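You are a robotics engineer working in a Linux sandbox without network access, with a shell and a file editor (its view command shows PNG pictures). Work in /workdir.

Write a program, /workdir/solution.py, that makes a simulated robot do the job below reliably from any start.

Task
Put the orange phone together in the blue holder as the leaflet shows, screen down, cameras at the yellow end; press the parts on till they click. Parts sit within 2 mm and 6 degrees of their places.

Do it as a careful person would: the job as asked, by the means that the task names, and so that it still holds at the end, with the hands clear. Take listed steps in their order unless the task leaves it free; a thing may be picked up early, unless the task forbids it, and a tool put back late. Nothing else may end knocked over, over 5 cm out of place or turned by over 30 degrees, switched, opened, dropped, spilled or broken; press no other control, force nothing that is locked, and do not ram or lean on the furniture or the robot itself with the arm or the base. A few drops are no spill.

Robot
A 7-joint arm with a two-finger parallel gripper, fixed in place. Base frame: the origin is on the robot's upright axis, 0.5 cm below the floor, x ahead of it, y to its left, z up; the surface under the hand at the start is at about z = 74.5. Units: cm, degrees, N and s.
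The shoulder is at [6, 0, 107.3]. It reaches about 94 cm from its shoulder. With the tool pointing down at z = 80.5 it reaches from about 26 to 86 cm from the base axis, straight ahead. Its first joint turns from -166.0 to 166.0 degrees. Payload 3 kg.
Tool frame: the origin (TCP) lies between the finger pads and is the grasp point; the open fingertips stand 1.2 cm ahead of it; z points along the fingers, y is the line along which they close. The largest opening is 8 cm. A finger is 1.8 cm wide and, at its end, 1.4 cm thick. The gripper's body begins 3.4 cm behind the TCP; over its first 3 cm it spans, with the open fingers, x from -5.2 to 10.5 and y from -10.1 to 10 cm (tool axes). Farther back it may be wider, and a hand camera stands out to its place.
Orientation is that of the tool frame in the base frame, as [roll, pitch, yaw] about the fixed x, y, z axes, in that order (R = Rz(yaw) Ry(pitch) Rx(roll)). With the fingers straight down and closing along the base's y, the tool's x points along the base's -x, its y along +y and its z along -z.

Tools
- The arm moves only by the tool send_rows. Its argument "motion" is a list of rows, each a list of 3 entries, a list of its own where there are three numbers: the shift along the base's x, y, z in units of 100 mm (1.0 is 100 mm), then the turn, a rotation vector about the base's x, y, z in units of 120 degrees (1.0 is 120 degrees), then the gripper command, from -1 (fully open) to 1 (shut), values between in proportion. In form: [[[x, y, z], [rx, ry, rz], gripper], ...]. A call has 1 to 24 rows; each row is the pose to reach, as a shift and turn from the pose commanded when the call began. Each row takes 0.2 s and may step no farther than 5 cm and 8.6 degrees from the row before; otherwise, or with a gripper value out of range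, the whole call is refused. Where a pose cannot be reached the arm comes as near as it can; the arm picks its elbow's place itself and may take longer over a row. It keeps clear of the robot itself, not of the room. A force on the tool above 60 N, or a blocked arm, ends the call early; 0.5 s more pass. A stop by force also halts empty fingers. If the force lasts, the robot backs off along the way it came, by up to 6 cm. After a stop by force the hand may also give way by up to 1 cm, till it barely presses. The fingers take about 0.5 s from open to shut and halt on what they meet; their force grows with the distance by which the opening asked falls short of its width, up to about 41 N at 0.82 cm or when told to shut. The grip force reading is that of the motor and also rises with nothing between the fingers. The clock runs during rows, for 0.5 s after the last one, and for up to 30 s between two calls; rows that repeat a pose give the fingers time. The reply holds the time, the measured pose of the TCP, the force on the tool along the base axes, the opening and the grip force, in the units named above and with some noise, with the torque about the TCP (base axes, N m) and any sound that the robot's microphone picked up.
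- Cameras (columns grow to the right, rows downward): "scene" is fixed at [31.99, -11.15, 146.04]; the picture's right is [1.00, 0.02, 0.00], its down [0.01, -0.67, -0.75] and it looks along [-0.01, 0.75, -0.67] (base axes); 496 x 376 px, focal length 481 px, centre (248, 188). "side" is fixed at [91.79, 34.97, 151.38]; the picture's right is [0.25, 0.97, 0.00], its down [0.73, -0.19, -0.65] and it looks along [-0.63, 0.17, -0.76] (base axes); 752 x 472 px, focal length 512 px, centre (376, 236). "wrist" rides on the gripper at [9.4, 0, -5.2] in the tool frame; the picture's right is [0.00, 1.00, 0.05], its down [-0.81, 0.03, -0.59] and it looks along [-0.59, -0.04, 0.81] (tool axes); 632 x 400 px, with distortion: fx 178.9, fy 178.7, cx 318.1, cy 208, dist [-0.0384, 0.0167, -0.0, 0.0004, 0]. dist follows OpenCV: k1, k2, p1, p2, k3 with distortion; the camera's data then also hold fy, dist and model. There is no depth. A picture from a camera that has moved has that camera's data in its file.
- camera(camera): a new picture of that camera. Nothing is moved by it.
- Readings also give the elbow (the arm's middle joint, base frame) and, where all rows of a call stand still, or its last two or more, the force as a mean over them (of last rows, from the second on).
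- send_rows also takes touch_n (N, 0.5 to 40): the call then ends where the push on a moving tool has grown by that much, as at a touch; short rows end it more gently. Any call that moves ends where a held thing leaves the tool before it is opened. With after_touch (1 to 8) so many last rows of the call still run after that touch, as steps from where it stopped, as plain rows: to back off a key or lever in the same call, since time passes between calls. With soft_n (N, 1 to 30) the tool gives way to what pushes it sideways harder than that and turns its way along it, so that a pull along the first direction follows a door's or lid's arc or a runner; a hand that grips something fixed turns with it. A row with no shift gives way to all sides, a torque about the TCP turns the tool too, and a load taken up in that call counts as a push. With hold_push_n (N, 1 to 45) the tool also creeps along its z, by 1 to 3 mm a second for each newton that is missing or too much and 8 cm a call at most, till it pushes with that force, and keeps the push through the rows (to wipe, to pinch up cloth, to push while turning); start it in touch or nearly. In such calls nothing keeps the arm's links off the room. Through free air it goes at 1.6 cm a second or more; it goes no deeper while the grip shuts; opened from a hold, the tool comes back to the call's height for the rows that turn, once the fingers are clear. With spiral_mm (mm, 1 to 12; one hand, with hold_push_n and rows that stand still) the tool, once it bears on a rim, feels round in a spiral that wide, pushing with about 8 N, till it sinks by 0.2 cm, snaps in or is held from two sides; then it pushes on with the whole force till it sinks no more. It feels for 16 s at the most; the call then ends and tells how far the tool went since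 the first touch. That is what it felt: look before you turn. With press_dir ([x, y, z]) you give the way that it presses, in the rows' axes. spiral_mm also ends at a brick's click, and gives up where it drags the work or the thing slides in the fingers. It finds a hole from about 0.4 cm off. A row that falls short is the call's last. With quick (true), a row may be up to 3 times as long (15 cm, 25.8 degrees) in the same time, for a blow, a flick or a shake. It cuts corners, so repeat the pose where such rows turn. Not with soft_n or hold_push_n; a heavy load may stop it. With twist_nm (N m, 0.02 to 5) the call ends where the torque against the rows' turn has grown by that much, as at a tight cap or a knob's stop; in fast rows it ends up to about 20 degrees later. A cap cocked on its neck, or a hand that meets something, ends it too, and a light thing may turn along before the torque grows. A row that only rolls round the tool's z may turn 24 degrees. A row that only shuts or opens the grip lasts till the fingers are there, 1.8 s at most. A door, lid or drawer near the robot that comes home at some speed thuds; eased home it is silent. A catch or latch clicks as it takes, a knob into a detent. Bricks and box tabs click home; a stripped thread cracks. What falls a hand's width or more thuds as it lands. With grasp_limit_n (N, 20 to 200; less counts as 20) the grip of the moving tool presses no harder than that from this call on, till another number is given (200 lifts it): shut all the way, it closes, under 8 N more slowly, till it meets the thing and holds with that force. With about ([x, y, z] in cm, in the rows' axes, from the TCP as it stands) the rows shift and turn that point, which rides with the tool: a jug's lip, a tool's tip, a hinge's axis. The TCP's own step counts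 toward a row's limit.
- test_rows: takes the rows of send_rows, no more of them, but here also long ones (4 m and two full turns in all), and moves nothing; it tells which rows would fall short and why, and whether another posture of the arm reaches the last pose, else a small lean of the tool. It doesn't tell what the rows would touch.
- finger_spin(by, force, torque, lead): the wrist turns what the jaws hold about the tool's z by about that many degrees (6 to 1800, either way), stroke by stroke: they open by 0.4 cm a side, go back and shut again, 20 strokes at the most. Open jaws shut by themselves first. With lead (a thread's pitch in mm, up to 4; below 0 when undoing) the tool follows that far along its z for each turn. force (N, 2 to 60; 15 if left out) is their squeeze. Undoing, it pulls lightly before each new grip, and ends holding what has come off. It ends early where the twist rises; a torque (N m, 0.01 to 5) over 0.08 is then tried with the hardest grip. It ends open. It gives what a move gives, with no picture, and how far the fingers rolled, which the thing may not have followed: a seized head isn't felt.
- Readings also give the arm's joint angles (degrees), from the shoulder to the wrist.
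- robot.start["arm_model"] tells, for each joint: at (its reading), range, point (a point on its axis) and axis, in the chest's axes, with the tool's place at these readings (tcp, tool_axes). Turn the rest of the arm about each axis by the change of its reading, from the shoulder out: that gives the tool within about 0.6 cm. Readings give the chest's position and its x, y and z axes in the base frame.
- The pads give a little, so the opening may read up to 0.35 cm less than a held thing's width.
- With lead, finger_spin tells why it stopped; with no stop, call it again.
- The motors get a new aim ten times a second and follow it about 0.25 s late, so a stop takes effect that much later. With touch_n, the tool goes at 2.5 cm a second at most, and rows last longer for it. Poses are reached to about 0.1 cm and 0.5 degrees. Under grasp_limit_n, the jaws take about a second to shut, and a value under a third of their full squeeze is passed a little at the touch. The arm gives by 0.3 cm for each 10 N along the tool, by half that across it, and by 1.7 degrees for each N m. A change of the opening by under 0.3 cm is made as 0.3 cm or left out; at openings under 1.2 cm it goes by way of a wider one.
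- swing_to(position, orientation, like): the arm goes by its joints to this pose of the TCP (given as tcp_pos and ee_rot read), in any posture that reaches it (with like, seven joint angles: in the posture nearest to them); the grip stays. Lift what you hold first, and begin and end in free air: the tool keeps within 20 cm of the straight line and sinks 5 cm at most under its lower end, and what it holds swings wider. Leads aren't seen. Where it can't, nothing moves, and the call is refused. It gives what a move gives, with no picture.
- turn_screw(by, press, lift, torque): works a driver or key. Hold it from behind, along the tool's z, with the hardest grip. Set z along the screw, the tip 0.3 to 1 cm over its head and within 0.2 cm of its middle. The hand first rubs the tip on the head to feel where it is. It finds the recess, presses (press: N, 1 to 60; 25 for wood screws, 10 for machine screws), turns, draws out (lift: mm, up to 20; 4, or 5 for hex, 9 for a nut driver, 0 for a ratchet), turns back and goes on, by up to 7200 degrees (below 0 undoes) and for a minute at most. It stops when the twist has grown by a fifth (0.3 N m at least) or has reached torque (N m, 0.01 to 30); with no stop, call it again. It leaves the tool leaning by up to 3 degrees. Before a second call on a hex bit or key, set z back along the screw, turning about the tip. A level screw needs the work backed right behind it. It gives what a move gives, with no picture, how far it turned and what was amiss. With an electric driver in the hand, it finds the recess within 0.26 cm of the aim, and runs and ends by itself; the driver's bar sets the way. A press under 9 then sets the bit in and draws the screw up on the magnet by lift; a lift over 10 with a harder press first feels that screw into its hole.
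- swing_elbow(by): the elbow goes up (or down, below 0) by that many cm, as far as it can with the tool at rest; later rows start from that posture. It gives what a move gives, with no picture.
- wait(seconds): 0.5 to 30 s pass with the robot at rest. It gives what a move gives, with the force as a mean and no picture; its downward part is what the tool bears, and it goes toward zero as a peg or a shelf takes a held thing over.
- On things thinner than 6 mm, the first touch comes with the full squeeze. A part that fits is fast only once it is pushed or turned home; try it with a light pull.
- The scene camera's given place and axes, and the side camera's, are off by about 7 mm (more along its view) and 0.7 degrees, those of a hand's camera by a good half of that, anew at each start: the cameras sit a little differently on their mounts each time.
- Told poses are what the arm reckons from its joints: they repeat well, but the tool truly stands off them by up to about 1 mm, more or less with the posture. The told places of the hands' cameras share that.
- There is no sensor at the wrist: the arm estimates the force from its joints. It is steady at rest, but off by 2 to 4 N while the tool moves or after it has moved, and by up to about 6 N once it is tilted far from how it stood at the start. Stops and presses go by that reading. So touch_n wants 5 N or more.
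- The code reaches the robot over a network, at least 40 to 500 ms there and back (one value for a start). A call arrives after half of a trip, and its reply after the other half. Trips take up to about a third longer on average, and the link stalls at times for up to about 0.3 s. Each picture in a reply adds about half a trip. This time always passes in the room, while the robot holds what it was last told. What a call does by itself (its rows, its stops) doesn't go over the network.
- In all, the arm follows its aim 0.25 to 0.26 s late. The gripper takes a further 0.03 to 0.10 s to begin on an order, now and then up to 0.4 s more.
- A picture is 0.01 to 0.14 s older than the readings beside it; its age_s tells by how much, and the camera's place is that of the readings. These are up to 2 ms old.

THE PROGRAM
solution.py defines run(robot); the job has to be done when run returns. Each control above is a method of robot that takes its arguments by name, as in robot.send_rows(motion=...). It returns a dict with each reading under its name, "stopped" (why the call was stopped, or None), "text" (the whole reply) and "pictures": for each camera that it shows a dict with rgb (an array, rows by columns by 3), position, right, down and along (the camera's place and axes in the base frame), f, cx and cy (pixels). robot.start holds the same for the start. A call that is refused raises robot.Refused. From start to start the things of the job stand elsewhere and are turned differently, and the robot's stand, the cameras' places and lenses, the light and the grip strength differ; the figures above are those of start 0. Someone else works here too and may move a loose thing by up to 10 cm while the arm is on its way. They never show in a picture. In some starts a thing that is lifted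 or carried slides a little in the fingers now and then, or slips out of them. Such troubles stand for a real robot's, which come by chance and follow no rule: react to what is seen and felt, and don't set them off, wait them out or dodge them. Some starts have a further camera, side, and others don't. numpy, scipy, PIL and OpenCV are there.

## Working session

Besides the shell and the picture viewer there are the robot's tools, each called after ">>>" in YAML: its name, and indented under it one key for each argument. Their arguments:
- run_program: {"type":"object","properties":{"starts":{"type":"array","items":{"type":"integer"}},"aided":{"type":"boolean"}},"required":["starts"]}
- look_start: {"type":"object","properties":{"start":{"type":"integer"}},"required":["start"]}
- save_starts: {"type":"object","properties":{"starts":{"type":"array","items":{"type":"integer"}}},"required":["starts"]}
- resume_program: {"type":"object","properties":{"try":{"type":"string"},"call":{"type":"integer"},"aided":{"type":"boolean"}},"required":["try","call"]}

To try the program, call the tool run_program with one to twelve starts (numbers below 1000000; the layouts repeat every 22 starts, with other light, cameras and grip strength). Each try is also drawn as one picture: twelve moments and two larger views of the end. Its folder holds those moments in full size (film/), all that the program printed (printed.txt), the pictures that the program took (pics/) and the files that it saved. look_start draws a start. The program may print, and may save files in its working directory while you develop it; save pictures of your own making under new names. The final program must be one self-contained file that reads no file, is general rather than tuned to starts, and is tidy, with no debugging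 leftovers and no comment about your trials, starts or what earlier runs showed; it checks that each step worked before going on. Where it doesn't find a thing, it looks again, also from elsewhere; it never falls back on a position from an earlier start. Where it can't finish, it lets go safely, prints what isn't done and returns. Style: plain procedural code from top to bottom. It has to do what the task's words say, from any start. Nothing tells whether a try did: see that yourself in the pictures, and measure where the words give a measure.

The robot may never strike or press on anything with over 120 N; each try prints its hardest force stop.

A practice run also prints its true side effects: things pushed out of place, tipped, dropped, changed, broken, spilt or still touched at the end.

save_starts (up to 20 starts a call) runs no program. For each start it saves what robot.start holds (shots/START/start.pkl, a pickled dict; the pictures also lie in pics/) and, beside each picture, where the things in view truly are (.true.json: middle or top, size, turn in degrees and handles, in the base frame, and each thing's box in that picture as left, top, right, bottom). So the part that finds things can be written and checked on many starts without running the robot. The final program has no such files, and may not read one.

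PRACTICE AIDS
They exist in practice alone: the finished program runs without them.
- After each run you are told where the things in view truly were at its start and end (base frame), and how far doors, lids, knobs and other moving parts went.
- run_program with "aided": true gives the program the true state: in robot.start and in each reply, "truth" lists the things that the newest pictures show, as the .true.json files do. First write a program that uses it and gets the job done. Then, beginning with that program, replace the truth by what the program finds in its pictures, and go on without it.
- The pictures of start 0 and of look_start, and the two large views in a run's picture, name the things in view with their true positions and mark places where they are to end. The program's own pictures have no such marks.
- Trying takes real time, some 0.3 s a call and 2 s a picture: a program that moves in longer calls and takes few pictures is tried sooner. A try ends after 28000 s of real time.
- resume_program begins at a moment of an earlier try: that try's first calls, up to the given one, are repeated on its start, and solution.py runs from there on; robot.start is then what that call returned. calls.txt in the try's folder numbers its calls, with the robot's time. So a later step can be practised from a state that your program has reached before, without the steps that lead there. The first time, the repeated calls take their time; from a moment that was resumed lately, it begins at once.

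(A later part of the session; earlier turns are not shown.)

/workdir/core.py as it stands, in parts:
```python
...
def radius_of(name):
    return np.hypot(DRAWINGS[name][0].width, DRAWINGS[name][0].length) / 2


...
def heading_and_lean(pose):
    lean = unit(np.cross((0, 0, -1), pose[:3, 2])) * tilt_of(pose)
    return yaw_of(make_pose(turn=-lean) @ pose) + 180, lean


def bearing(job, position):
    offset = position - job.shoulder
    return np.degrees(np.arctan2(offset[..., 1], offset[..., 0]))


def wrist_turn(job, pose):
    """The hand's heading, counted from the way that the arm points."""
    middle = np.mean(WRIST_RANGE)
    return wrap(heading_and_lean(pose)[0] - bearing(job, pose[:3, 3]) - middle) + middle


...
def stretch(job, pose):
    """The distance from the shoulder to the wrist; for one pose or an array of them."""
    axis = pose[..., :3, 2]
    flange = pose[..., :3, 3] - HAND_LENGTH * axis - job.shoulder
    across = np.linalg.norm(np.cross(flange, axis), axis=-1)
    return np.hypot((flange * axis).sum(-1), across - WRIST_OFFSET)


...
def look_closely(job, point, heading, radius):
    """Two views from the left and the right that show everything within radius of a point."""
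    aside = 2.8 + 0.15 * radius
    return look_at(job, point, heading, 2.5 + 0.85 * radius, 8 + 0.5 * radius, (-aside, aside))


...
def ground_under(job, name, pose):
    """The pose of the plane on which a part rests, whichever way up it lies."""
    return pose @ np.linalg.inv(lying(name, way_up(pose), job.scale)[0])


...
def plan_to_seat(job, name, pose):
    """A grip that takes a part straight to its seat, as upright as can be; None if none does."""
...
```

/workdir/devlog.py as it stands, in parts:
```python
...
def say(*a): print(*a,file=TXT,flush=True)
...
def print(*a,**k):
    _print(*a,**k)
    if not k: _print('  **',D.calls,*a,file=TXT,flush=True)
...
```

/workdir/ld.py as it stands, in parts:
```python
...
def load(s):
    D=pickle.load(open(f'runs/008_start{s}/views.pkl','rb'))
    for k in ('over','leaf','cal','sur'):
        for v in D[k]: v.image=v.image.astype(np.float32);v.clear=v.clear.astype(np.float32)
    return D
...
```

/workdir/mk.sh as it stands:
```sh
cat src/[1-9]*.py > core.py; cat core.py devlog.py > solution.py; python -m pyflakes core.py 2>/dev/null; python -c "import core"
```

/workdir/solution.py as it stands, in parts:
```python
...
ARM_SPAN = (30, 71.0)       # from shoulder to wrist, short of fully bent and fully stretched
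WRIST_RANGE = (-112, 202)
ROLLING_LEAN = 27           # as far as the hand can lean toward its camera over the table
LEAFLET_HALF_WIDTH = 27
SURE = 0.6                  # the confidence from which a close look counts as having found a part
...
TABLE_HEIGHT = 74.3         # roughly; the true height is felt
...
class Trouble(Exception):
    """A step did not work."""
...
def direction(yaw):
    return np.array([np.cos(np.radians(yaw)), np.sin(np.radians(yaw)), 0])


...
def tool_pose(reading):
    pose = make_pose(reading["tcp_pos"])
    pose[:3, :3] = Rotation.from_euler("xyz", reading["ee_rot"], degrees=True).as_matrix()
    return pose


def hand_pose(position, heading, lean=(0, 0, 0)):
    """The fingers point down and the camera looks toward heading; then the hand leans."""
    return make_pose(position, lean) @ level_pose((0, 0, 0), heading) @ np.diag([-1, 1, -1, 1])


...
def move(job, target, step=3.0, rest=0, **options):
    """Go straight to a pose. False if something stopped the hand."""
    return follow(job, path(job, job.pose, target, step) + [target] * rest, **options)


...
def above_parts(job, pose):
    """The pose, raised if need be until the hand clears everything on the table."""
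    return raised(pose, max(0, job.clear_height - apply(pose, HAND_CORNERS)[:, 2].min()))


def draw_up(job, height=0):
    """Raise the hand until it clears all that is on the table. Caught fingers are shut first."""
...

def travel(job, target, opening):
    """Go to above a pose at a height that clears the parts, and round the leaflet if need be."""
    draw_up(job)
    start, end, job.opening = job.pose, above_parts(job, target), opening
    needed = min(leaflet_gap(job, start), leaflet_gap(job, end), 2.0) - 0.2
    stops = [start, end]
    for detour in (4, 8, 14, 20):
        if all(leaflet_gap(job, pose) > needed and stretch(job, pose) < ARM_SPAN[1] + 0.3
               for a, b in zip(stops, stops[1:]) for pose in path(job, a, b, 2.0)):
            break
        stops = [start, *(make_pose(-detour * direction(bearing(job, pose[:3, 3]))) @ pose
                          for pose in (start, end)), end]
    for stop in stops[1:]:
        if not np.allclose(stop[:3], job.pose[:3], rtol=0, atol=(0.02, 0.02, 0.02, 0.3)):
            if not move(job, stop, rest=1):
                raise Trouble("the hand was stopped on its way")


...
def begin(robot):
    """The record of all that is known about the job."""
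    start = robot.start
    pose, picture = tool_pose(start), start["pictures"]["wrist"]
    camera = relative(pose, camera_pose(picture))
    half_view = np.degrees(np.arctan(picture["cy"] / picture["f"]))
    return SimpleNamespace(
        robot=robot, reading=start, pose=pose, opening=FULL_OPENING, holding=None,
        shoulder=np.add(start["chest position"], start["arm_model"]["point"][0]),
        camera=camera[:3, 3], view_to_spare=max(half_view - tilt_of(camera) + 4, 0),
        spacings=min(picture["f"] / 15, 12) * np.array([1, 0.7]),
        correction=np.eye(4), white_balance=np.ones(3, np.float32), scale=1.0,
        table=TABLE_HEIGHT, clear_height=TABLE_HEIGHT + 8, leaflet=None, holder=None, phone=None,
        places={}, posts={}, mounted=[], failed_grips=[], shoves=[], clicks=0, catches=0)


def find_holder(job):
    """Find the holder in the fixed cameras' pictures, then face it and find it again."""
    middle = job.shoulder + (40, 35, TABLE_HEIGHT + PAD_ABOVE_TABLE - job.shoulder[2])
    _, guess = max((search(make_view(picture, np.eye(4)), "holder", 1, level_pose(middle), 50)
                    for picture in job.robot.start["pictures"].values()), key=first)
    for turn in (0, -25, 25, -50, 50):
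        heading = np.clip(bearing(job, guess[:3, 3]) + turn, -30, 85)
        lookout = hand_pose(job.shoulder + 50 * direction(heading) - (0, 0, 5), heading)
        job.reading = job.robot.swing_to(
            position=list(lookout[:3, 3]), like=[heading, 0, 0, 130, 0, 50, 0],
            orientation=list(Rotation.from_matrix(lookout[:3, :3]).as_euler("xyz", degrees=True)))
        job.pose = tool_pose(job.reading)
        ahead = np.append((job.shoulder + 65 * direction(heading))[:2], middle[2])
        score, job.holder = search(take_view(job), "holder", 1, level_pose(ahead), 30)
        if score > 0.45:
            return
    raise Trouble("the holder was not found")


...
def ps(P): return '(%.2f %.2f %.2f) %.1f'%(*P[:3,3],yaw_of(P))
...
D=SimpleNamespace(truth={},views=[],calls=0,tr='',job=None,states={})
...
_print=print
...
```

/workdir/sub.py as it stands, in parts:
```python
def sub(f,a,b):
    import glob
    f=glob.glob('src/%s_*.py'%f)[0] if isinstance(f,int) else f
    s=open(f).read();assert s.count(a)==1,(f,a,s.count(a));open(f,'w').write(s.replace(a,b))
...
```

```bash
cd /workdir && cat src/1_head.py; cat devlog.py; cat inject.py; cat f.sh; cat mr.sh
```

```text
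"""Put the orange phone together in the blue holder, in the order of the leaflet.

Lengths are in cm, angles in degrees, forces in N. A pose is a 4 x 4 matrix.
"""
from collections import namedtuple
from functools import lru_cache
from itertools import product
from types import SimpleNamespace

import cv2
import numpy as np
from scipy import fft, ndimage
from scipy.optimize import least_squares
from scipy.spatial.transform import Rotation

# ---------------------------------------------------------------------------
# What the things look like
# ---------------------------------------------------------------------------
# A drawing is a list of level patches at nominal size, painted in order; the first is the
# outline. x runs across the phone, y toward its camera end, z up from the part's underside.
# A patch with a wall is the top of a block that high. Only sharp patches are used to measure.

Patch = namedtuple("Patch", "x y width length radius z colour wall sharp", defaults=(0, True))

BLACK, DARK, GREY, STEEL, WHITE = ((v, v, v) for v in (25, 50, 100, 140, 205))
GREEN, BLUE, NAVY = (50, 105, 60), (40, 70, 135), (25, 30, 75)
GOLD, YELLOW, AMBER = (190, 155, 70), (205, 175, 25), (200, 135, 20)
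ORANGE, RUST, COPPER, RED = (205, 100, 25), (164, 80, 20), (190, 115, 65), (185, 45, 35)


def disc(x, y, diameter, z, colour, wall=0, sharp=True):
    return Patch(x, y, diameter, diameter, diameter / 2, z, colour, wall, sharp)


def socket(x, y, width, length):
    """A socket of the main board: bright rim, dark floor and gold contact."""
    return [Patch(x, y, width + 0.3, length + 0.3, 0, 0.3, STEEL, sharp=False),
            Patch(x, y, width + 0.1, length + 0.1, 0, 0.24, DARK, sharp=False),
            Patch(x, y, 0.58 * width, 0.16, 0, 0.24, GOLD)]


SHELL_HOLES = (Patch(-0.99, 5.52, 3.0, 1.45, 0.3, 1.15, DARK), disc(0, 2.55, 1.0, 1.15, GREY))

DRAWINGS = {
    "holder": (
        Patch(0, 0, 8.7, 17.8, 0.8, -1.5, BLUE, 0.6, False),
        Patch(0, 8.25, 7.6, 0.9, 0.2, -1.5, YELLOW, sharp=False),
        disc(-4.78, 0, 0.76, -1.78, WHITE),
        disc(4.78, 0, 0.76, -1.78, WHITE),
        Patch(0, 0, 4.48, 12.8, 0.3, 0, DARK),
        Patch(0, 7.2, 4.0, 0.7, 0, 0.5, YELLOW, sharp=False)),
    "screen frame": (
        Patch(0, 0, 6.0, 13.6, 0.9, 0.4, DARK, 0.4, False),
        Patch(0, 0, 5.65, 13.15, 0.8, 0.4, STEEL, sharp=False),
        Patch(0, -1.08, 5.5, 6.1, 0, 0.6, DARK, sharp=False),
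        Patch(0, -1.08, 5.65, 4.2, 0, 0.4, STEEL, sharp=False),
        Patch(0, -1.08, 5.2, 5.8, 0, 0.4, GREY, sharp=False),
        Patch(-1.65, -1.08, 1.515, 5.225, 0, 0.4, WHITE),
        Patch(1.65, -1.08, 1.515, 5.225, 0, 0.4, WHITE),
        Patch(0, -1.08, 1.17, 5.86, 0, 0.4, DARK),
        Patch(-0.95, 3.94, 1.8, 1.92, 0.2, 0.4, COPPER),
        disc(1.055, 5.66, 0.43, 0.4, DARK)),
    "charge board": (
        Patch(0, 0, 5.4, 2.2, 0.5, 0.24, BLUE, 0.24),
        disc(-1.525, -0.27, 1.5, 0.34, STEEL),
        disc(-1.525, -0.27, 1.3, 0.34, BLUE),
        Patch(1.56, -0.28, 1.9, 1.7, 0, 0.34, STEEL, sharp=False),
        Patch(1.56, -0.28, 1.7, 1.5, 0, 0.34, BLUE, sharp=False),
        Patch(0, 0.65, 1.4, 0.65, 0, 0.3, NAVY, sharp=False),
        Patch(0, 0.65, 0.72, 0.16, 0, 0.24, GOLD),
        Patch(0, -0.77, 0.85, 0.65, 0, 0.57, STEEL, sharp=False)),
    "main board": (
        Patch(0, 0, 5.4, 4.4, 0.5, 0.24, GREEN, 0.24),
        *socket(-1.72, 1.22, 1.3, 1.3), *socket(-0.15, 1.22, 1.1, 1.1),
        *socket(1.68, 1.22, 1.5, 0.9), *socket(-1.11, -0.5, 2.4, 1.4),
        *socket(1.415, -0.5, 1.6, 1.4),
        Patch(0, -1.8, 1.45, 0.7, 0, 0.3, BLACK, sharp=False),
        Patch(0, -1.8, 0.72, 0.16, 0, 0.24, GOLD)),
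    "flex strip": (
        Patch(0, 0, 1.1, 6.0, 0, 0.06, AMBER),
        *[Patch(0, y, 1.2, 0.53, 0, 0.72, STEEL, 0.3) for y in (-3.58, 3.58)],
        *[Patch(0, y, 1.1, 0.42, 0, 0.72, AMBER) for y in (-3.15, 3.15)]),
    "earpiece": (
        Patch(0, 0, 1.5, 0.9, 0, 0.42, BLACK, 0.42),
        Patch(0, 0, 1.22, 0.58, 0.24, 0.44, WHITE),
        Patch(0, 0, 0.9, 0.36, 0, 0.44, STEEL, sharp=False)),
    "memory module": (
        Patch(0, 0, 1.6, 1.4, 0, 0.36, STEEL, 0.36),
        *[Patch(x, y, 0.11, 0.3, 0, 0.36, BLACK) for x in (-0.4, 0, 0.4) for y in (-0.3, 0.3)]),
    "heat spreader": (
        Patch(0, 0, 2.4, 1.4, 0, 0.3, COPPER, 0.3),),
    "small camera": (
        Patch(0, 0, 1.1, 1.1, 0, 0.42, STEEL, 0.42, False),
        Patch(0, 0, 1.0, 1.0, 0.1, 0.46, GOLD),
        disc(0, 0, 0.68, 0.58, BLACK, 0.12),
        disc(0, 0, 0.45, 0.6, NAVY, sharp=False)),
    "large camera": (
        Patch(0, 0, 1.3, 1.3, 0, 0.42, STEEL, 0.42, False),
        Patch(0, 0, 1.2, 1.2, 0.15, 0.46, DARK),
        disc(0, 0, 0.6, 0.6, NAVY)),
    "loudspeaker": (
        Patch(0, 0, 1.6, 1.4, 0, 0.48, WHITE, 0.48),
        Patch(0, 0, 1.24, 1.04, 0.31, 0.5, DARK),
        Patch(0, 0, 0.81, 0.62, 0.28, 0.52, STEEL)),
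    "vibration motor": (
        disc(0, 0, 1.2, 0.42, STEEL, 0.42, False),
        disc(0, 0, 0.9, 0.45, RED)),
    "battery": (
        Patch(0, 0, 5.16, 5.76, 0, 0.56, YELLOW, 0.56),
        Patch(0, -0.085, 5.16, 5.16, 0, 0.56, WHITE),
        *[Patch(*mark, 0, 0.56, STEEL, sharp=False) for mark in (
            (0.3, -2.1, 0.85, 0.7), (1.55, -1.92, 0.8, 0.8), (0, 0.58, 2.4, 0.3),
            (-1.85, 0.58, 0.7, 0.4), (-1.45, 2.2, 1.4, 0.2), (1.35, 2.2, 1.4, 0.2))]),
    "charging coil": (
        Patch(0, 0, 5.56, 4.0, 0.1, 0.44, BLACK),
        disc(0, 0, 3.52, 0.45, COPPER),
        disc(0, 0, 1.45, 0.45, BLACK)),
    "back shell": (
        Patch(0, 0, 6.0, 13.6, 0.9, 1.15, RUST, 1.0),
        Patch(0, 0, 5.94, 13.54, 0.87, 1.15, ORANGE), *SHELL_HOLES),
    "fingerprint reader": (
        disc(0, 0, 1.4, 0.36, STEEL, 0.2, False),
        disc(0, 0, 1.12, 0.38, BLACK)),
    "lens cover": (
        Patch(0, 0, 3.5, 2.0, 0.5, 0.38, BLACK, 0.22),
        *[disc(x, 0, d, 0.41, colour) for x in (-0.785, 0.785)
          for d, colour in ((1.02, STEEL), (0.83, NAVY))]),
}
HOLDER_STOPS = (*[Patch(x, y, 0.6, 1.3, 0, 0.5, BLUE) for x in (-3.4, 3.4) for y in (-5, 5)],
                Patch(0, -7.2, 4.0, 0.7, 0, 0.5, BLUE))


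# ---- development logging ----
import pickle, time
LOG=[];TXT=open('log.txt','w')
def say(*a): print(*a,file=TXT,flush=True)
def pk(v): return SimpleNamespace(**dict(vars(v),unknown=None,image=cv2.imencode('.png',np.clip(v.image,0,255).astype(np.uint8))[1],clear=np.packbits(v.clear>0)))
def keep(job,tag,views,**k): LOG.append(dict(tag=tag,views=[pk(v) for v in views],scale=job.scale,tool=job.pose,phone=job.phone,mounted=list(job.mounted),truth=D.truth,call=D.calls,**k));return len(LOG)-1
def mm(a): return ' '.join('%.1f'%(10*x) for x in a)
def ps(P): return '(%.2f %.2f %.2f) %.1f'%(*P[:3,3],yaw_of(P))
def tru(name):
    t=[t for n,t in D.truth.items() if all(w in n for w in name.split())]
    return ' T%s %.0f/%.0f z%s'%(t[0]['centre'][:2],t[0]['yaw'],t[0]['tilt'],t[0]['foot_top_z']) if t else ''
D=SimpleNamespace(truth={},views=[],calls=0,tr='',job=None,states={})
def hook(f):
    old=globals()[f.__name__[2:]]
    globals()[f.__name__[2:]]=lambda *a,**k:f(old,*a,**k)
@hook
def h_take_view(old,job):
    v=old(job);D.views.append(v);D.views=D.views[-14:];return v
@hook
def h_send(old,job,steps,**k):
    old(job,steps,**k);t=job.reading['text'];D.job=job;D.gf=getattr(D,'gf',[])[-4:]+[(job.reading['opening'],job.reading['grasp_force'])]
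    x=[l[:60] for l in t.split('\n') if l.startswith('heard') or 'reach' in l or (l.startswith('stopped') and 'as much as' not in l)]
    if x: say('    !',D.calls,x,ps(job.pose))
    D.tr+=' %.0f/%.0f:%.1f'%(job.reading['contact_force'][2],np.dot(job.reading['contact_force'],direction(bearing(job,job.pose[:3,3]))),(job.pose[2,3]-getattr(D,'z',0))*10)
@hook
def h_fit_camera(old,views,name,scale,guess):
    r=old(views,name,scale,guess);say('cal',keep(D.job,'c '+name,views,name=name,pose=r[2]),name,'%.2f s=%.4f'%r[:2],ps(r[2]),r[3][:3,3].round(2),turn_between(np.eye(4),r[3]).round(2),'f',views[0].focal[0]);return r
@hook
def h_explanations(old,job,views,name,ways,centre,tilted):
    r=old(job,views,name,ways,centre,tilted);D.iv=views,centre
    D.ex+=''.join(' %s%s%.2f/%.2f'%('UDxy'[WAYS_UP.index(w)],'~'*tilted,m,c) for w,(m,c,_) in zip(ways,r));return r
@hook
def h_inspect(old,job,name,*a):
    D.ex='';D.iv=[],None;r=old(job,name,*a);m,t=miss_of(job,name,r[1])
    say('  loc',keep(job,'l '+name,D.iv[0],name=name,pose=r[1],args=(job.scale,D.iv[1])),D.ex,ps(r[1]),'tilt %.0f'%np.degrees(np.arccos(np.clip(r[1][2,2],-1,1))),('miss '+mm(m)+' %.1f'%t) if np.linalg.norm(m)<3 else '',tru(name));return r
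@hook
def h_measure_phone(old,job,name):
    P=job.phone
    try: return old(job,name)
    finally: d=relative(P,job.phone);say('  phone',keep(job,'p '+name,D.views[-2:],name=name,pose=seat_of(job,name)),mm(d[:2,3]),'%.2f'%yaw_of(d),'share %.2f'%D.share)
@hook
def h_fit(old,*a):
    r=old(*a);D.share=r[0];return r
@hook
def h_sightings(old,job,spot,*a):
    r=old(job,spot,*a)
    if r: i=keep(job,'s '+r[0][1],D.views[-1:],name=r[0][1],pose=max(r,key=first)[2],spot=spot,holder=job.holder)
    if 0<len(r)<6: say('  sight',i,*['%.2f (%.1f %.1f)'%(c,*P[:2,3]) for c,_,P in r])
    return r
@hook
def h_survey(old,job):
    old(job);say('survey',{n:ps(p) for n,p in job.places.items()});say('leaflet',ps(relative(job.holder,job.leaflet)))
@hook
def h_take(old,job,plan):
    D.plan=plan;D.before=None
    try: D.plan=old(job,plan);D.before=take_view(job);return D.plan
    finally: say('  take',D.calls,'off',mm((job.pose-plan.pick)[:3,3]),'open %.2f/%.2f'%(job.reading['opening'],plan.width),'lean %.0f wrist %.0f'%(tilt_of(plan.pick),wrist_turn(job,plan.pick)));D.tp=job.pose
@hook
def h_put_in(old,job,name,plan):
    before,after=D.before,take_view(job)
    a=fit([before],DRAWINGS[name],job.scale,D.tp@plan.held,(.02,.2,.02,2,.5,2));b=fit([after],DRAWINGS[name],job.scale,job.pose@plan.held,(.02,.2,.02,2,.5,2))
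    o=''
    for (q,P),T in ((a,D.tp),(b,job.pose)): d=relative(T@plan.held,P);o+=' | %.2f y%.1f r%.1f'%(q,10*d[1,3],turn_between(np.eye(4),d)[0])
    say('  hand',keep(job,'h '+name,[before,after],name=name,pose=job.pose@plan.held,poses=[D.tp@plan.held,job.pose@plan.held],held=plan.held),o,ps(job.pose@plan.held),tru(name))
    return old(job,name,plan)
@hook
def h_let_go(old,job):
    say('  letgo',D.calls,mm(job.phone[:3,:3].T@(job.pose-D.plan.put)[:3,3]),job.reading['contact_force']);D.gf=[];old(job);say('   gf',D.gf)
@hook
def h_touch(old,job,*a):
    r=old(job,*a);say('  touch',D.calls,mm([r]),'lean %.0f'%tilt_of(job.pose));return r
@hook
def h_nudge(old,job,*a):
    D.tr='';old(job,*a);say('  nudge',D.calls,D.tr)
_print=print
def print(*a,**k):
    _print(*a,**k)
    if not k: _print('  **',D.calls,*a,file=TXT,flush=True)
@hook
def h_wiggle(old,job,*a):
    z=job.pose[2,3];old(job,*a);say('  wiggle',a,mm([job.pose[2,3]-z]))
@hook
def h_fingertip_pose(old,*a):
    r=old(*a);D.z=r[2,3];D.fp=r;return r
@hook
def h_push(old,job,*a):
    D.tr='';z=job.pose[2,3];r=old(job,*a);say('  push',D.calls,D.tr);return r
@hook
def h_find(old,job,name):
    D.states[D.calls]=(D.calls,pickle.dumps({k:v for k,v in vars(job).items() if k not in('robot','reading')}));return old(job,name)
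@hook
def h_mount(old,job,name):
    say('==',name,'call',D.calls,'t',job.reading['t']);D.states[name]=(D.calls,pickle.dumps({k:v for k,v in vars(job).items() if k not in('robot','reading')}))
    return old(job,name)
class Counting:
    def __init__(s,r): s.r=r;s.start=r.start;s.Refused=r.Refused
    def __getattr__(s,n):
        def f(**k):
            D.calls+=1;r=getattr(s.r,n)(**k)
            if n=='camera': D.truth={t['name']:t for t in r.get('truth') or []}
            return r
        return f
@hook
def h_run(old,robot):
    try: (resume if 'resume' in globals() else old)(Counting(robot))
    finally: pickle.dump(LOG,open('log.pkl','wb'));pickle.dump(D.states,open('states.pkl','wb'));say('cpu',time.process_time())
@hook
def h_find(old,job,name):
    try: return old(job,name)
    except Trouble as t:
        if 'not found' in str(t): say('  LOST',name,tru(name));raise job.robot.Refused('lost')
        raise
@hook
def h_straighten(old,job,name):
    D.st=1
    try: old(job,name)
    finally: D.st=0
@hook
def h_locate(old,views,name,*a):
    r=old(views,name,*a)
    if getattr(D,'st',0):
        m,t=miss_of(D.job,name,r[2]);T=[t for n,t in D.truth.items() if all(w in n for w in name.split())];f=D.truth.get('screen frame')
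        say('  seat %s: %.2f/%.2f'%(name,*r[:2]),mm(m),'%.1f'%t,*(['T',mm((np.subtract(T[0]['centre'],f['centre'])@D.job.phone[:3,:3]-D.job.scale*np.array(PARTS[name].seat))[:2]),wrap(T[0]['yaw']-f['yaw'],PARTS[name].period),T[0]['tilt']] if T and f else []))
    return r
@hook
def h_close_catches(old,job):
    c=D.calls;r=old(job)
    if D.calls>c: print('re-pressed',job.mounted[-1],open_catches(job),r)
    return r
@hook
def h_shove(old,job,name,pose):
    D.tr=''
    try: old(job,name,pose)
    finally: say('  SHOVE',D.calls,ps(pose),'->',ps(job.places[name]),D.tr)

# ---- fault injection (development only) ----
import random
D.drops={};D.route=None
@hook
def h_safest_route(old,job,name,plan):
    r=old(job,name,plan);n=D.drops[name]=D.drops.get(name,0)+1
    D.route=(name,len(r)+1) if n==1 or (n==2 and random.random()<.25) else None;return r
@hook
def h_follow(old,job,poses,**k):
    if not(D.route and job.holding and len(poses)==D.route[1] and not k): return old(job,poses,**k)
    name=D.route[0];D.route=None;u=random.random()
    s=np.cumsum([0]+[distance(a,b) for a,b in zip(poses,poses[1:])]);R=3+radius_of(name)
    d=random.uniform(0,2*R) if u<.45 else s[-1]-random.uniform(0,R+4) if u<.85 else random.uniform(0,s[-1])
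    i=int(np.clip(np.searchsorted(s,d),1,len(poses)-1));a=max(0,i-6)
    if a: old(job,poses[:a])
    g=1-2*job.opening/8;o=min(1,1-2*(job.reading['opening']+.5)/8);o=max(o,-1)
    P=poses[a:i+1]+(poses[i+1:i+3]+[poses[-1]]*2)[:2]
    rows=[[list((p[:3,3]-job.pose[:3,3])/10),list(turn_between(job.pose,p)/120),g if j<len(P)-3 else o] for j,p in enumerate(P)]
    if np.linalg.norm(rows[0][1])*120>8.4: rows=[[list(np.divide(rows[0][0],2)),list(np.divide(rows[0][1],2)),g]]+rows
    job.reading=job.robot.send_rows(motion=rows);job.pose=tool_pose(job.reading);listen(job,job.reading);job.holding=None;job.opening=(1-o)*4
    raise Trouble('DROP %.0f/%.0f'%(s[i],s[-1]))
@hook
def h_mount(old,job,name):
    try: return old(job,name)
    except (Trouble,job.robot.Refused) as t:
        if radius_of(name)>2.5 and name!='charging coil': raise
        print('FAILED',name,t);job.mounted.append(name);job.catches+=1;job.failed_grips=[];job.clicks=0
sec(){ awk "/^== $2/{p=1} /^== /&&!/^== $2/{p=0} p" runs/${1/:/_start}/log.txt | cut -c1-170 | head -${3:-40}; }
br(){ grep -v "gf \|letgo\|phone \|sight\|  hand" | sed -E 's/ D~?[-0-9.]+\/[-0-9.]+//g' | cut -c1-170; }
# usage: sh mr.sh run key [count]  -> solution.py that resumes and mounts count parts
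sh mk.sh && python rs.py "$1" "$2" >> solution.py && cat >> solution.py <<EOT
def resume(robot):
    job=restore(robot)
    if not hasattr(job,'table'):
        job.table=job.holder[2,3]-2.24*job.scale
    if not hasattr(job,'catches'): job.catches=sum(PARTS[n].catch for n in job.mounted)
    if not hasattr(job,'view_to_spare'):
        pic=robot.r.camera(camera='wrist')['pictures']['wrist'];job.view_to_spare=max(np.degrees(np.arctan(pic['cy']/pic['f']))-tilt_of(relative(job.pose,camera_pose(pic)))+4,0);print('spare',job.view_to_spare)
    job.spacings=getattr(job,'spacings',np.array([11,7.7]))
    job.holding=None;job.shoves=[];job.failed_grips=getattr(job,'failed_grips',[])
    if not hasattr(job,'posts'): job.posts=dict(job.places)
    try:
        for name in list(PARTS)[len(job.mounted):][:${3:-1}]: mount(job,name)
    except (Trouble,robot.Refused) as t: print("FAILED",t)
    move(job,raised(job.pose,10))
EOT
```

```bash
cd /workdir && ls runs/065_start3009; grep -n "reach" runs/065_start3009/log.txt | cut -c1-200 | head -20; grep -c "reach" runs/06*_*/log.txt runs/05*_*/log.txt | grep -v ":0"
```

```text
calls.txt
film
film.png
log.pkl
log.txt
pics
printed.txt
solution.py
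states.pkl
126:    ! 550 ['out of reach, approached as far as the arm can: row 1 (row 1'] (55.68 16.51 74.51) 110.0
311:    ! 1215 ['out of reach, approached as far as the arm can: row 4 (row 4'] (66.58 37.78 79.63) -22.1
314:    ! 1222 ['out of reach, approached as far as the arm can: row 4 (row 4'] (66.48 37.91 79.69) -21.4
317:    ! 1229 ['out of reach, approached as far as the arm can: row 4 (row 4'] (66.60 37.77 79.63) -22.0
320:    ! 1236 ['out of reach, approached as far as the arm can: row 4 (row 4'] (66.59 37.77 79.72) -21.8
323:    ! 1243 ['out of reach, approached as far as the arm can: row 4 (row 4'] (66.56 37.74 79.68) -22.0
370:    ! 1399 ['out of reach, approached as far as the arm can: row 5 (row 5'] (73.02 32.17 79.44) -154.7
388:    ! 1442 ['out of reach, approached as far as the arm can: row 5 (row 5'] (73.01 32.15 79.48) -154.6
406:    ! 1485 ['out of reach, approached as far as the arm can: row 5 (row 5'] (72.99 32.15 79.52) -154.8
424:    ! 1528 ['out of reach, approached as far as the arm can: row 5 (row 5'] (73.03 32.14 79.41) -155.0
442:    ! 1571 ['out of reach, approached as far as the arm can: row 5 (row 5'] (73.01 32.09 79.48) -154.9
461:    ! 1618 ['out of reach, approached as far as the arm can: row 5 (row 5'] (73.00 32.21 79.45) -154.9
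480:    ! 1665 ['out of reach, approached as far as the arm can: row 5 (row 5'] (72.98 32.18 79.50) -155.0
498:    ! 1708 ['out of reach, approached as far as the arm can: row 5 (row 5'] (73.00 32.19 79.48) -154.5
516:    ! 1751 ['out of reach, approached as far as the arm can: row 5 (row 5'] (73.05 32.18 79.51) -154.8
534:    ! 1794 ['out of reach, approached as far as the arm can: row 5 (row 5'] (72.94 32.18 79.49) -154.8
552:    ! 1837 ['out of reach, approached as far as the arm can: row 5 (row 5'] (72.96 32.18 79.51) -154.8
570:    ! 1880 ['out of reach, approached as far as the arm can: row 6 (row 6'] (72.97 32.23 79.49) -154.7
588:    ! 1923 ['out of reach, approached as far as the arm can: row 5 (row 5'] (72.95 32.15 79.48) -154.8
606:    ! 1966 ['out of reach, approached as far as the arm can: row 5 (row 5'] (73.02 32.13 79.57) -155.0
runs/065_start3007/log.txt:1
runs/065_start3009/log.txt:65
```

```bash
cd /workdir && sed -n 118,128p runs/065_start3009/log.txt | cut -c1-200;  sed -n 296,316p runs/065_start3009/log.txt | cut -c1-200; sed -n 352,374p runs/065_start3009/log.txt | cut -c1-200; tail -8 runs/065_start3009/log.txt | cut -c1-200; sed -n 1212,1217p runs/065_start3009/calls.txt | cut -c1-400; grep -B5 -A3 reach runs/065_start3007/log.txt | cut -c1-200
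```

```text
   gf [(1.44, 21.7), (1.54, 0.1), (1.92, 0.0), (1.92, 0.1)]
  phone 79 0.0 0.2 -0.01 share 0.67
  loc 80  U0.35/0.36 D0.33/0.29 x0.76/0.74 y0.35/0.50 U~0.22/0.27 D~0.46/0.43 (54.48 11.41 73.44) 10.3 tilt 90   T[54.5, 11.2] -169/90 z[73.0, 73.9]
  take 529 off -0.1 0.3 -0.1 open 1.42/1.50 lean 27 wrist 87
  letgo 533 0.4 0.1 0.1 [1.2, -0.9, 1.7]
   gf [(1.44, 20.9), (1.54, 0.2), (2.04, 0.1), (2.04, 0.0)]
  phone 81 -0.0 0.1 -0.00 share 0.67
  loc 82  U1.54/1.08 D0.42/0.39 x0.43/0.43 y0.63/0.63 (55.62 16.56 72.99) 19.8 tilt 0   T[55.6, 16.6] -160/0 z[73.0, 73.5]
    ! 550 ['out of reach, approached as far as the arm can: row 1 (row 1'] (55.68 16.51 74.51) 110.0
  take 552 off 0.5 -0.5 2.0 open 1.39/1.50 lean 0 wrist -89
  hand 83  | 0.76 y0.4 r-0.2 | 0.94 y0.6 r0.9 (73.41 6.55 76.68) -98.7  T[73.4, 6.6] -99/0 z[76.7, 77.2]
   gf [(1.08, 21.8), (1.18, 0.2), (1.58, 0.0), (1.58, 0.0)]
  phone 161 0.1 -0.0 -0.09 share 0.65
  loc 162  U1.19/0.85 D0.73/0.71 x0.18/0.15 y0.18/0.15 U~1.38/0.99 D~0.73/0.70 (50.76 5.20 72.99) 0.0 tilt 0   T[50.7, 5.3] 109/0 z[73.0, 73.5]
  take 1177 off 0.2 -0.3 0.1 open 1.01/1.20 lean 0 wrist -7
  hand 163  | 0.70 y0.3 r-1.1 | 0.75 y0.2 r-0.1 (62.95 11.51 77.16) -98.9  T[62.9, 11.5] 99/0 z[77.2, 77.6]
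  letgo 1186 0.1 -0.4 1.8 [0.8, 0.2, 0.0]
   gf [(1.06, 21.8), (1.06, 41.0), (1.56, 0.1), (1.56, 0.0)]
  phone 164 0.4 0.1 0.29 share 0.64
  seat vibration motor: 1.33/0.82 -0.1 -0.6 3.2 -0.3 T 0.5 0.4 0.0 0
    ! 1197 ['heard: snap'] (62.73 11.79 77.52) 171.0
  touch 1197 0.1 lean 0
  push 1204  12/1:-0.3 23/1:-0.5 32/1:-0.7 42/1:-0.9 47/-1:-1.0 52/1:-0.5 3/0:-0.0
  loc 165  U1.24/0.95 D0.38/0.35 y0.29/0.30 (67.17 9.27 75.55) 80.7 tilt 0 miss -0.3 0.1 -0.7 -0.6  T[67.1, 9.3] -99/0 z[75.6, 76.3]
== battery call 1209 t 2007.0
  phone 166 -0.3 0.1 -0.12 share 0.64
    ! 1215 ['out of reach, approached as far as the arm can: row 4 (row 4'] (66.58 37.78 79.63) -22.1
  ** 1215 battery: the hand was stopped on its way
  phone 167 0.0 -0.0 -0.03 share 0.63
    ! 1222 ['out of reach, approached as far as the arm can: row 4 (row 4'] (66.48 37.91 79.69) -21.4
  ** 1222 battery: the hand was stopped on its way
  phone 168 0.0 0.1 -0.03 share 0.64
   gf [(5.66, 0.2), (6.07, 0.1), (7.27, 0.1), (7.27, 0.1)]
  ** 1356 charging coil: DROP 31/34
  phone 180 0.2 -0.2 -0.01 share 0.49
  loc 181  U0.20/0.26 D0.33/0.36 U~0.21/0.30 D~0.07/0.10 (66.99 8.76 76.70) -7.4 tilt 180 miss 5.6 -0.8 7.3 -88.6  T[67.0, 13.7] -98/37 z[73.0, 76.7]
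  sight 182 0.21 (64.0 1.4) 0.33 (64.2 1.2)
  sight 183 0.17 (68.7 20.7) 0.36 (63.4 16.9)
  sight 184 0.29 (67.9 -2.8) 0.52 (69.1 -2.1)
  loc 185  U0.21/0.22 D0.26/0.29 U~0.15/0.15 D~0.25/0.28 (69.65 -2.31 73.93) 64.6 tilt 180   T[67.0, 13.7] -98/37 z[73.0, 76.7]
  sight 186 0.23 (64.5 1.0) 0.32 (63.4 1.5)
  sight 187 0.24 (58.6 25.6) 0.39 (59.7 25.6)
  sight 188 0.19 (67.7 29.8) 0.43 (65.1 24.5)
  loc 189  U0.11/0.20 D0.36/0.39 U~0.05/0.13 D~0.39/0.42 (64.98 24.47 74.95) -9.1 tilt 180   T[67.0, 13.7] -98/37 z[73.0, 76.7]
  sight 190 0.26 (67.8 -2.5) 0.49 (56.9 3.5)
  loc 191  U0.19/0.20 D0.29/0.32 U~0.18/0.15 D~0.30/0.34 (57.03 3.66 73.64) 65.4 tilt 177   T[67.0, 13.7] -98/37 z[73.0, 76.7]
  sight 192 0.27 (54.3 24.1) 0.36 (54.8 24.2)
  sight 193 0.26 (55.8 2.9) 0.47 (56.6 3.6)
  sight 194 0.23 (67.7 -2.8) 0.42 (69.4 -2.5)
  sight 195 0.22 (68.6 34.2) 0.51 (69.7 34.4)
    ! 1399 ['out of reach, approached as far as the arm can: row 5 (row 5'] (73.02 32.17 79.44) -154.7
  ** 1399 charging coil: the hand was stopped on its way
  phone 196 -0.1 0.2 -0.01 share 0.51
  loc 197  U0.17/0.28 D0.41/0.44 U~0.21/0.30 D~0.38/0.41 (66.97 8.72 76.50) -8.4 tilt 180 miss 6.0 -1.1 5.3 -89.7  T[67.0, 13.7] -98/37 z[73.0, 76.7]
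  sight 198 0.21 (64.1 1.4) 0.31 (63.6 1.5)
  phone 675 0.0 0.1 -0.05 share 0.53
    ! 2760 ['out of reach, approached as far as the arm can: row 17 (row '] (68.18 36.61 81.60) -69.0
  ** 2760 back shell: the hand was stopped on its way
  phone 676 0.2 0.1 -0.03 share 0.51
    ! 2765 ['out of reach, approached as far as the arm can: row 17 (row '] (68.14 36.77 81.68) -68.7
  ** 2765 back shell: the hand was stopped on its way
  ** 2765 Not done: the back shell could not be put in. Parts not in the phone: back shell, fingerprint reader, lens cover.
cpu 467.210090646
1212 2013.4 s send_rows
1213 2013.7 s camera
1214 2018.9 s send_rows
1215 2020.7 s send_rows
1216 2025.5 s send_rows
1217 2027.1 s send_rows
  sight 460 0.48 (12.7 90.0) 0.32 (13.0 89.9) 0.47 (27.8 75.8) 0.48 (27.6 75.9)
  loc 461  U0.68/0.57 D0.25/0.23 x0.48/0.46 y0.59/0.49 U~0.69/0.55 D~0.21/0.18 (46.83 85.67 74.10) -0.2 tilt 17   T[33.1, 50.0] -115/90 z[73.0, 74.5]
  loc 462  U0.70/0.56 D0.26/0.23 x0.42/0.39 y0.36/0.34 U~0.62/0.52 D~0.24/0.22 (46.70 85.51 74.10) -0.0 tilt 0   T[33.1, 50.0] -115/90 z[73.0, 74.5]
  loc 463  U0.73/0.62 D0.24/0.22 x0.33/0.31 y0.34/0.32 U~0.71/0.56 D~0.25/0.22 (46.69 85.52 74.09) -0.0 tilt 0   T[33.1, 50.0] -115/90 z[73.0, 74.5]
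  SHOVE 2683 (46.69 85.52 74.09) -0.0 -> (46.69 85.52 74.09) -0.0 
  ** 2683 vibration motor: it is out of reach
  phone 464 0.0 -0.1 -0.14 share 0.54
  loc 465  U0.70/0.54 D0.24/0.22 x0.39/0.37 y0.40/0.38 U~0.74/0.58 D~0.27/0.25 (46.81 85.45 74.25) -0.6 tilt 17   T[33.1, 50.0] -115/90 z[73.0, 74.5]
  loc 466  U0.70/0.56 D0.23/0.20 x0.46/0.40 y0.46/0.40 U~0.75/0.57 D~0.21/0.19 (46.73 85.50 74.16) -0.8 tilt 15   T[33.1, 50.0] -115/90 z[73.0, 74.5]
```

```bash
cd /workdir && cat rs.py; cat t14.py; cat sub.py; cat > t60.py <<'E'
import pickle,sys
from core import *
S=pickle.load(open('runs/065_start3009/states.pkl','rb'))
for key in ('battery','back shell'):
    job=SimpleNamespace(**pickle.loads(S[key][1]))
    print(job.shoulder)
    name=key;guess=job.places[name]
    plan, centre = plan_to_seat(job, name, guess), ground_under(job, name, guess)[:3, 3]
    heading = heading_and_lean(plan.pick)[0] if plan else bearing(job, centre)
    print(centre,heading,plan is not None)
    import core
    def tr(job,pose,o):
        print(' pose',pose[:3,3].round(1),heading_and_lean(pose),stretch(job,pose),wrist_turn(job,pose))
    core.travel=tr;core.take_view=lambda j:None
    look_closely(job,centre,heading,radius_of(name))
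E
python t60.py
```

```text
# usage: rs.py rundir partname  -> prints a prelude restoring job state
import sys,pickle,base64,glob
d=glob.glob('runs/'+sys.argv[1].replace(':','_start')+('' if ':' in sys.argv[1] else '*'))[0]
c,b=pickle.load(open(d+'/states.pkl','rb'))[int(sys.argv[2]) if sys.argv[2].isdigit() else sys.argv[2]]
print(f'''
def restore(robot):
    import base64
    job=SimpleNamespace(**pickle.loads(base64.b64decode({base64.b64encode(b)!r})),robot=robot,reading=robot.start)
    if 'tcp_pos' in robot.start: job.pose=tool_pose(robot.start)
    D.calls={c};D.job=job
    return job
''');print(d,'call',c,file=sys.stderr)
# offline: run new inspect on logged close looks, compare with the truth
from sl import *
import core,time
from multiprocessing import Pool
cv2.setNumThreads(1)
def tr(l): return next((t for n,t in l['truth'].items() if all(w in n for w in l['name'].split())),None)
def one(a):
    r,i,l,st=a;t=tr(l);n=l['name'];t0=time.time()
    job=SimpleNamespace(**pickle.loads(st));job.table=job.holder[2,3]-2.24*job.scale;job.posts=getattr(job,'posts',{});core.look_closely=lambda *a:views(l);ex=[]
    old=core.explanations
    def e(job,v,n,ways,c,tl):
        q=old(job,v,n,ways,c,tl);ex.extend('%s%s%.2f/%.2f'%('UDxy'[WAYS_UP.index(w)],'~'*tl,m,c) for w,(m,c,_) in zip(ways,q));return q
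    core.explanations=e
    cf,P=core.inspect(job,n,level_pose(l["args"][1]),0);core.explanations=old
    d=relative(l['pose'],P)
    return '%s %d %s T%s c%.2f d%.2f t%.0f %s %.0fs'%(r,i,n[:9],t and t['tilt'],cf,np.linalg.norm(d[:3,3]),np.degrees(np.arccos(np.clip(P[2,2],-1,1))),' '.join(ex),time.time()-t0)
if __name__=='__main__':
    A=[]
    for a in sys.argv[1:]:
        if re.match(r'0\d\d(:\d+)?$',a): r=a;L=loadlog(a);S=pickle.load(open('runs/'+a.replace(':','_start')+'/states.pkl','rb'));continue
        A+=[(r,i,L[i],S[L[i]['name']][1]) for i in ([int(x) for x in a.split(',')] if a[0].isdigit() else [i for i,l in enumerate(L) if re.search(a,l['tag'])])]
    print('\n'.join(Pool(2).map(one,A)))
def sub(f,a,b):
    import glob
    f=glob.glob('src/%s_*.py'%f)[0] if isinstance(f,int) else f
    s=open(f).read();assert s.count(a)==1,(f,a,s.count(a));open(f,'w').write(s.replace(a,b))
def fun(f,name,text):
    import glob,re
    f=glob.glob('src/%s_*.py'%f)[0];s=open(f).read()
    i=s.index('def %s('%name);m=re.search(r'\n\n\n(?=\S)',s[i:]);j=i+m.start() if m else len(s)-1
    open(f,'w').write(s[:i]+text.strip('\n')+s[j:] if text else s[:i]+s[j+3:])
[  6.     0.   107.32]
[67.81091652 34.17004453 74.50395388] 160.761944586808 True
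 pose [66.6 38.3 79.7] (np.float64(160.761944586808), array([0., 0., 0.])) 63.21718223750717 128.46662807654957
 pose [64.4 31.9 79.7] (np.float64(160.761944586808), array([0., 0., 0.])) 58.08861875613439 132.09180964971983
[  6.     0.   107.32]
[66.87595858 44.77191234 74.3095985 ] 170.87648124616007 True
 pose [68.  48.7 81.3] (np.float64(170.87648124616007), array([0., 0., 0.])) 70.21113422538622 132.7587649747627
 pose [66.8 40.9 81.3] (np.float64(170.87648124616007), array([0., 0., 0.])) 64.67123030316532 136.9190624802436
```

```bash
cd /workdir && sh mr.sh 065:3009 battery 1 && cat >> solution.py <<'E'
@hook
def h_send(old,job,steps,**k):
    old(job,steps,**k);_print(D.calls,ps(job.pose),'wt %.0f'%wrist_turn(job,job.pose),job.reading['joint angles'])
    if 'reach' in job.reading['text']:
        _print(job.reading['text'][:700]);_print(job.robot.start['arm_model']['range'] if 'arm_model' in job.robot.start else '');raise job.robot.Refused('x')
E
```

```text
runs/065_start3009 call 1209
```

>>> resume_program:
  try: "065_start3009"
  call: 1209
  aided: true

```text
start 3009: the program ran to its end; ended at 2140 s after 81 calls; force stops 0; side effects: none; picture: runs/066_start3009/film.png
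truly, at the start (base frame, cm): screen frame middle [61.0, 24.2, 75.0], turned -108.0 degrees; orange flex strip middle [59.5, -6.3, 74.9], turned -151.0 degrees; green main board middle [66.9, -2.1, 74.7], turned 93.0 degrees; blue charge board middle [58.4, 1.8, 74.8], turned -119.0 degrees; black earpiece middle [62.6, -13.9, 74.7], turned 66.0 degrees; silver memory module middle [52.0, -8.7, 74.7], turned -130.0 degrees; copper heat spreader middle [58.0, -24.1, 74.7], turned -115.0 degrees; large black camera middle [57.6, -11.3, 74.8], turned -115.0 degrees; small gold camera middle [55.2, -16.5, 74.8], turned -115.0 degrees; round vibration motor middle [52.6, -21.2, 74.7], turned 68.0 degrees; white loudspeaker middle [60.2, -19.2, 74.8], turned 60.0 degrees; yellow-edged battery middle [68.0, 34.1, 74.9], turned 71.0 degrees; charging coil middle [59.5, 35.5, 74.8], turned -99.0 degrees; orange back shell middle [66.9, 44.8, 75.0], turned 81.0 degrees; lens cover middle [50.2, -13.7, 74.7], turned 96.0 degrees; round fingerprint reader middle [47.5, -19.2, 74.7], turned 61.0 degrees
truly, at the end (base frame, cm): screen frame middle [68.2, 9.1, 75.6], turned -99.0 degrees; orange flex strip middle [67.1, 9.3, 76.0], turned -99.0 degrees; green main board middle [72.4, 8.5, 75.8], turned -98.0 degrees; blue charge board middle [62.9, 9.9, 75.9], turned -99.0 degrees; black earpiece middle [73.4, 6.7, 76.1], turned -98.0 degrees; silver memory module middle [71.7, 7.1, 76.1], turned -99.0 degrees; copper heat spreader middle [72.1, 9.6, 76.0], turned -99.0 degrees; large black camera middle [73.9, 10.0, 76.2], turned -8.0 degrees; small gold camera middle [73.6, 8.4, 76.2], turned -99.0 degrees; round vibration motor middle [62.9, 11.5, 76.1], turned 95.0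 degrees; white loudspeaker middle [62.4, 8.5, 76.1], turned 81.0 degrees; yellow-edged battery middle [67.1, 9.3, 76.0], turned -98.0 degrees; charging coil middle [59.4, 35.1, 74.8], turned -100.0 degrees; orange back shell middle [66.8, 44.4, 75.0], turned 81.0 degrees; lens cover middle [50.2, -13.7, 74.7], turned 96.0 degrees; round fingerprint reader middle [47.5, -19.2, 74.7], turned 61.0 degrees
81.0, 63.0, 62.1]
1262 (63.57 9.81 77.57) 171.4 wt -18 [126.5, -71.9, -112.1, 112.5, -81.3, 62.6, 62.3]
1263 (63.55 9.82 77.57) 171.5 wt -18 [126.5, -71.9, -112.2, 112.7, -81.5, 62.4, 62.3]
1264 (63.51 9.85 77.53) 171.5 wt -18 [126.5, -71.8, -112.2, 112.8, -81.7, 62.3, 62.5]
1265 (63.49 9.87 77.53) 171.5 wt -18 [126.5, -71.8, -112.3, 112.8, -81.8, 62.2, 62.6]
1266 (63.64 9.81 77.61) 171.4 wt -18 [126.8, -71.9, -112.0, 112.0, -80.2, 63.4, 61.6]
1267 (63.62 9.85 79.15) 171.4 wt -18 [126.1, -70.8, -110.5, 112.7, -78.9, 64.3, 61.3]
1268 (70.85 8.62 79.09) 171.4 wt -16 [133.8, -74.5, -111.8, 96.6, -76.0, 67.1, 53.1]
1269 (70.92 8.67 78.36) 170.8 wt -17 [134.2, -75.0, -112.5, 96.2, -76.4, 66.6, 53.8]
1270 (70.88 8.64 77.55) 171.4 wt -16 [134.6, -75.7, -113.0, 95.6, -76.4, 66.4, 53.0]
1271 (70.81 8.63 77.55) 171.4 wt -16 [134.5, -75.6, -113.2, 95.9, -76.8, 66.2, 53.2]
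1272 (70.80 8.64 77.54) 171.4 wt -16 [134.5, -75.5, -113.2, 96.1, -77.0, 66.0, 53.4]
1273 (70.80 8.64 77.53) 171.4 wt -16 [134.5, -75.5, -113.3, 96.1, -77.1, 65.8, 53.5]
1274 (70.79 8.64 77.52) 171.4 wt -16 [134.4, -75.5, -113.3, 96.3, -77.3, 65.5, 53.6]
1275 (70.78 8.64 77.52) 171.4 wt -16 [134.3, -75.4, -113.4, 96.5, -77.5, 65.2, 53.7]
1276 (70.78 8.64 77.52) 171.4 wt -16 [134.3, -75.5, -113.4, 96.5, -77.5, 65.2, 53.7]
1277 (70.78 8.64 77.52) 171.4 wt -16 [134.3, -75.5, -113.4, 96.5, -77.5, 65.2, 53.7]
1278 (70.80 8.65 77.57) 171.4 wt -16 [134.7, -75.4, -113.2, 95.8, -76.4, 66.4, 53.2]
1279 (70.80 8.63 79.17) 171.4 wt -16 [134.1, -74.1, -112.1, 96.5, -75.4, 67.4, 53.1]
1280 (67.26 9.22 79.07) 171.3 wt -17 [129.9, -72.1, -111.7, 105.0, -76.7, 65.0, 57.1]
1281 (67.28 9.24 78.28) 170.8 wt -18 [130.7, -72.5, -112.5, 104.4, -77.1, 64.9, 57.8]
1282 (67.26 9.28 77.59) 171.3 wt -17 [130.9, -72.9, -113.2, 104.4, -78.1, 64.0, 57.7]
1283 (67.23 9.24 77.58) 171.3 wt -17 [130.7, -72.8, -113.2, 104.6, -78.2, 63.8, 57.8]
1284 (67.23 9.25 77.57) 171.3 wt -17 [130.8, -72.9, -113.3, 104.6, -78.2, 63.7, 57.9]
1285 (67.24 9.25 77.56) 171.2 wt -17 [130.7, -72.9, -113.3, 104.6, -78.3, 63.5, 57.9]
1286 (67.26 9.24 77.45) 171.2 wt -17 [130.8, -72.9, -113.5, 104.6, -78.5, 63.3, 58.0]
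1287 (67.26 9.24 77.45) 171.2 wt -17 [130.7, -72.9, -113.5, 104.7, -78.6, 63.1, 58.1]
1288 (67.21 9.27 77.57) 171.3 wt -17 [130.9, -72.7, -113.3, 104.5, -78.0, 63.8, 57.7]
1289 (67.23 9.27 79.12) 171.4 wt -17 [130.2, -71.5, -112.0, 105.2, -76.8, 64.8, 57.5]
1290 (67.22 9.25 89.15) 171.4 wt -17 [126.2, -64.4, -103.1, 107.0, -68.5, 71.2, 55.3]
```

```bash
cd /workdir && cp -r src src_v4 && python - <<'E'
from sub import *
sub(5,'''def travel(job, target, opening):
    """Go to above a pose at a height that clears the parts, and round the leaflet if need be."""
    draw_up(job)
    start, end, job.opening = job.pose, above_parts(job, target), opening
    needed''','''def go_round_leaflet(job, end):
    """Go to a pose, by a way nearer to the robot if need be. False if the hand was stopped."""
    start = job.pose
    needed''')
sub(5,'''    for stop in stops[1:]:
        if not np.allclose(stop[:3], job.pose[:3], rtol=0, atol=(0.02, 0.02, 0.02, 0.3)):
            if not move(job, stop, rest=1):
                raise Trouble("the hand was stopped on its way")
''','''    return all(np.allclose(stop[:3], job.pose[:3], rtol=0, atol=(0.02, 0.02, 0.02, 0.3))
               or move(job, stop, rest=1) for stop in stops[1:])


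def swing_to_lookout(job):
    """Swing the arm into its best posture, with the elbow on top."""
    job.reading = job.robot.swing_to(
        position=list(job.lookout[:3, 3]),
        orientation=list(Rotation.from_matrix(job.lookout[:3, :3]).as_euler("xyz", degrees=True)),
        like=[bearing(job, job.lookout[:3, 3]), 0, 0, 130, 0, 50, 0])
    job.pose = tool_pose(job.reading)


def travel(job, target, opening):
    """Go to above a pose, clear of the parts. An arm that has got twisted is first set right."""
    draw_up(job)
    job.opening = opening
    if abs(job.reading["joint angles"][2]) > TWISTED:
        go_round_leaflet(job, job.lookout)
        swing_to_lookout(job)
    if not go_round_leaflet(job, above_parts(job, target)):
        raise Trouble("the hand was stopped on its way")
''')
sub(6,'''        lookout = hand_pose(job.shoulder + 50 * direction(heading) - (0, 0, 5), heading)
        job.reading = job.robot.swing_to(
            position=list(lookout[:3, 3]), like=[heading, 0, 0, 130, 0, 50, 0],
            orientation=list(Rotation.from_matrix(lookout[:3, :3]).as_euler("xyz", degrees=True)))
        job.pose = tool_pose(job.reading)
''','''        job.lookout = hand_pose(job.shoulder + 50 * direction(heading) - (0, 0, 5), heading)
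        swing_to_lookout(job)
''')
sub(6,'''        table=TABLE_HEIGHT, clear_height=TABLE_HEIGHT + 8, leaflet=None, holder=None, phone=None,
''','''        table=TABLE_HEIGHT, clear_height=TABLE_HEIGHT + 8,
        lookout=None, leaflet=None, holder=None, phone=None,
''')
sub(2,'''WRIST_RANGE = (-112, 202)
''','''WRIST_RANGE = (-112, 202)
TWISTED = 50                # the turn of the upper arm from which the elbow drifts to a side
''')
sub('devlog.py',"@hook\ndef h_shove","@hook\ndef h_swing_to_lookout(old,job):\n    a=job.reading['joint angles'];P=job.pose;old(job);say('  SWING',D.calls,ps(P),a,job.reading['joint angles'])\n@hook\ndef h_shove")
sub('devlog.py',"    if x: say('    !'","    D.q3=max(getattr(D,'q3',0),abs(job.reading['joint angles'][2]))\n    if x: say('    !'")
sub('devlog.py',"say('==',name,'call',D.calls,'t',job.reading['t']);","say('==',name,'call',D.calls,'t',job.reading['t'],'q3',getattr(D,'q3',0));D.q3=0;")
sub('mr.sh',"    job.holding=None;","    if not hasattr(job,'lookout'): h=np.clip(bearing(job,job.holder[:3,3]),-30,85);job.lookout=hand_pose(job.shoulder+50*direction(h)-(0,0,5),h)\n    job.holding=None;")
E
sh mr.sh 065:3009 battery 1 && cat >> solution.py <<'E'
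@hook
def h_send(old,job,steps,**k):
    old(job,steps,**k);_print(D.calls,ps(job.pose),'wt %.0f'%wrist_turn(job,job.pose),job.reading['joint angles'])
    if D.calls>1222: raise job.robot.Refused('x')
E
```

```text
runs/065_start3009 call 1209
```

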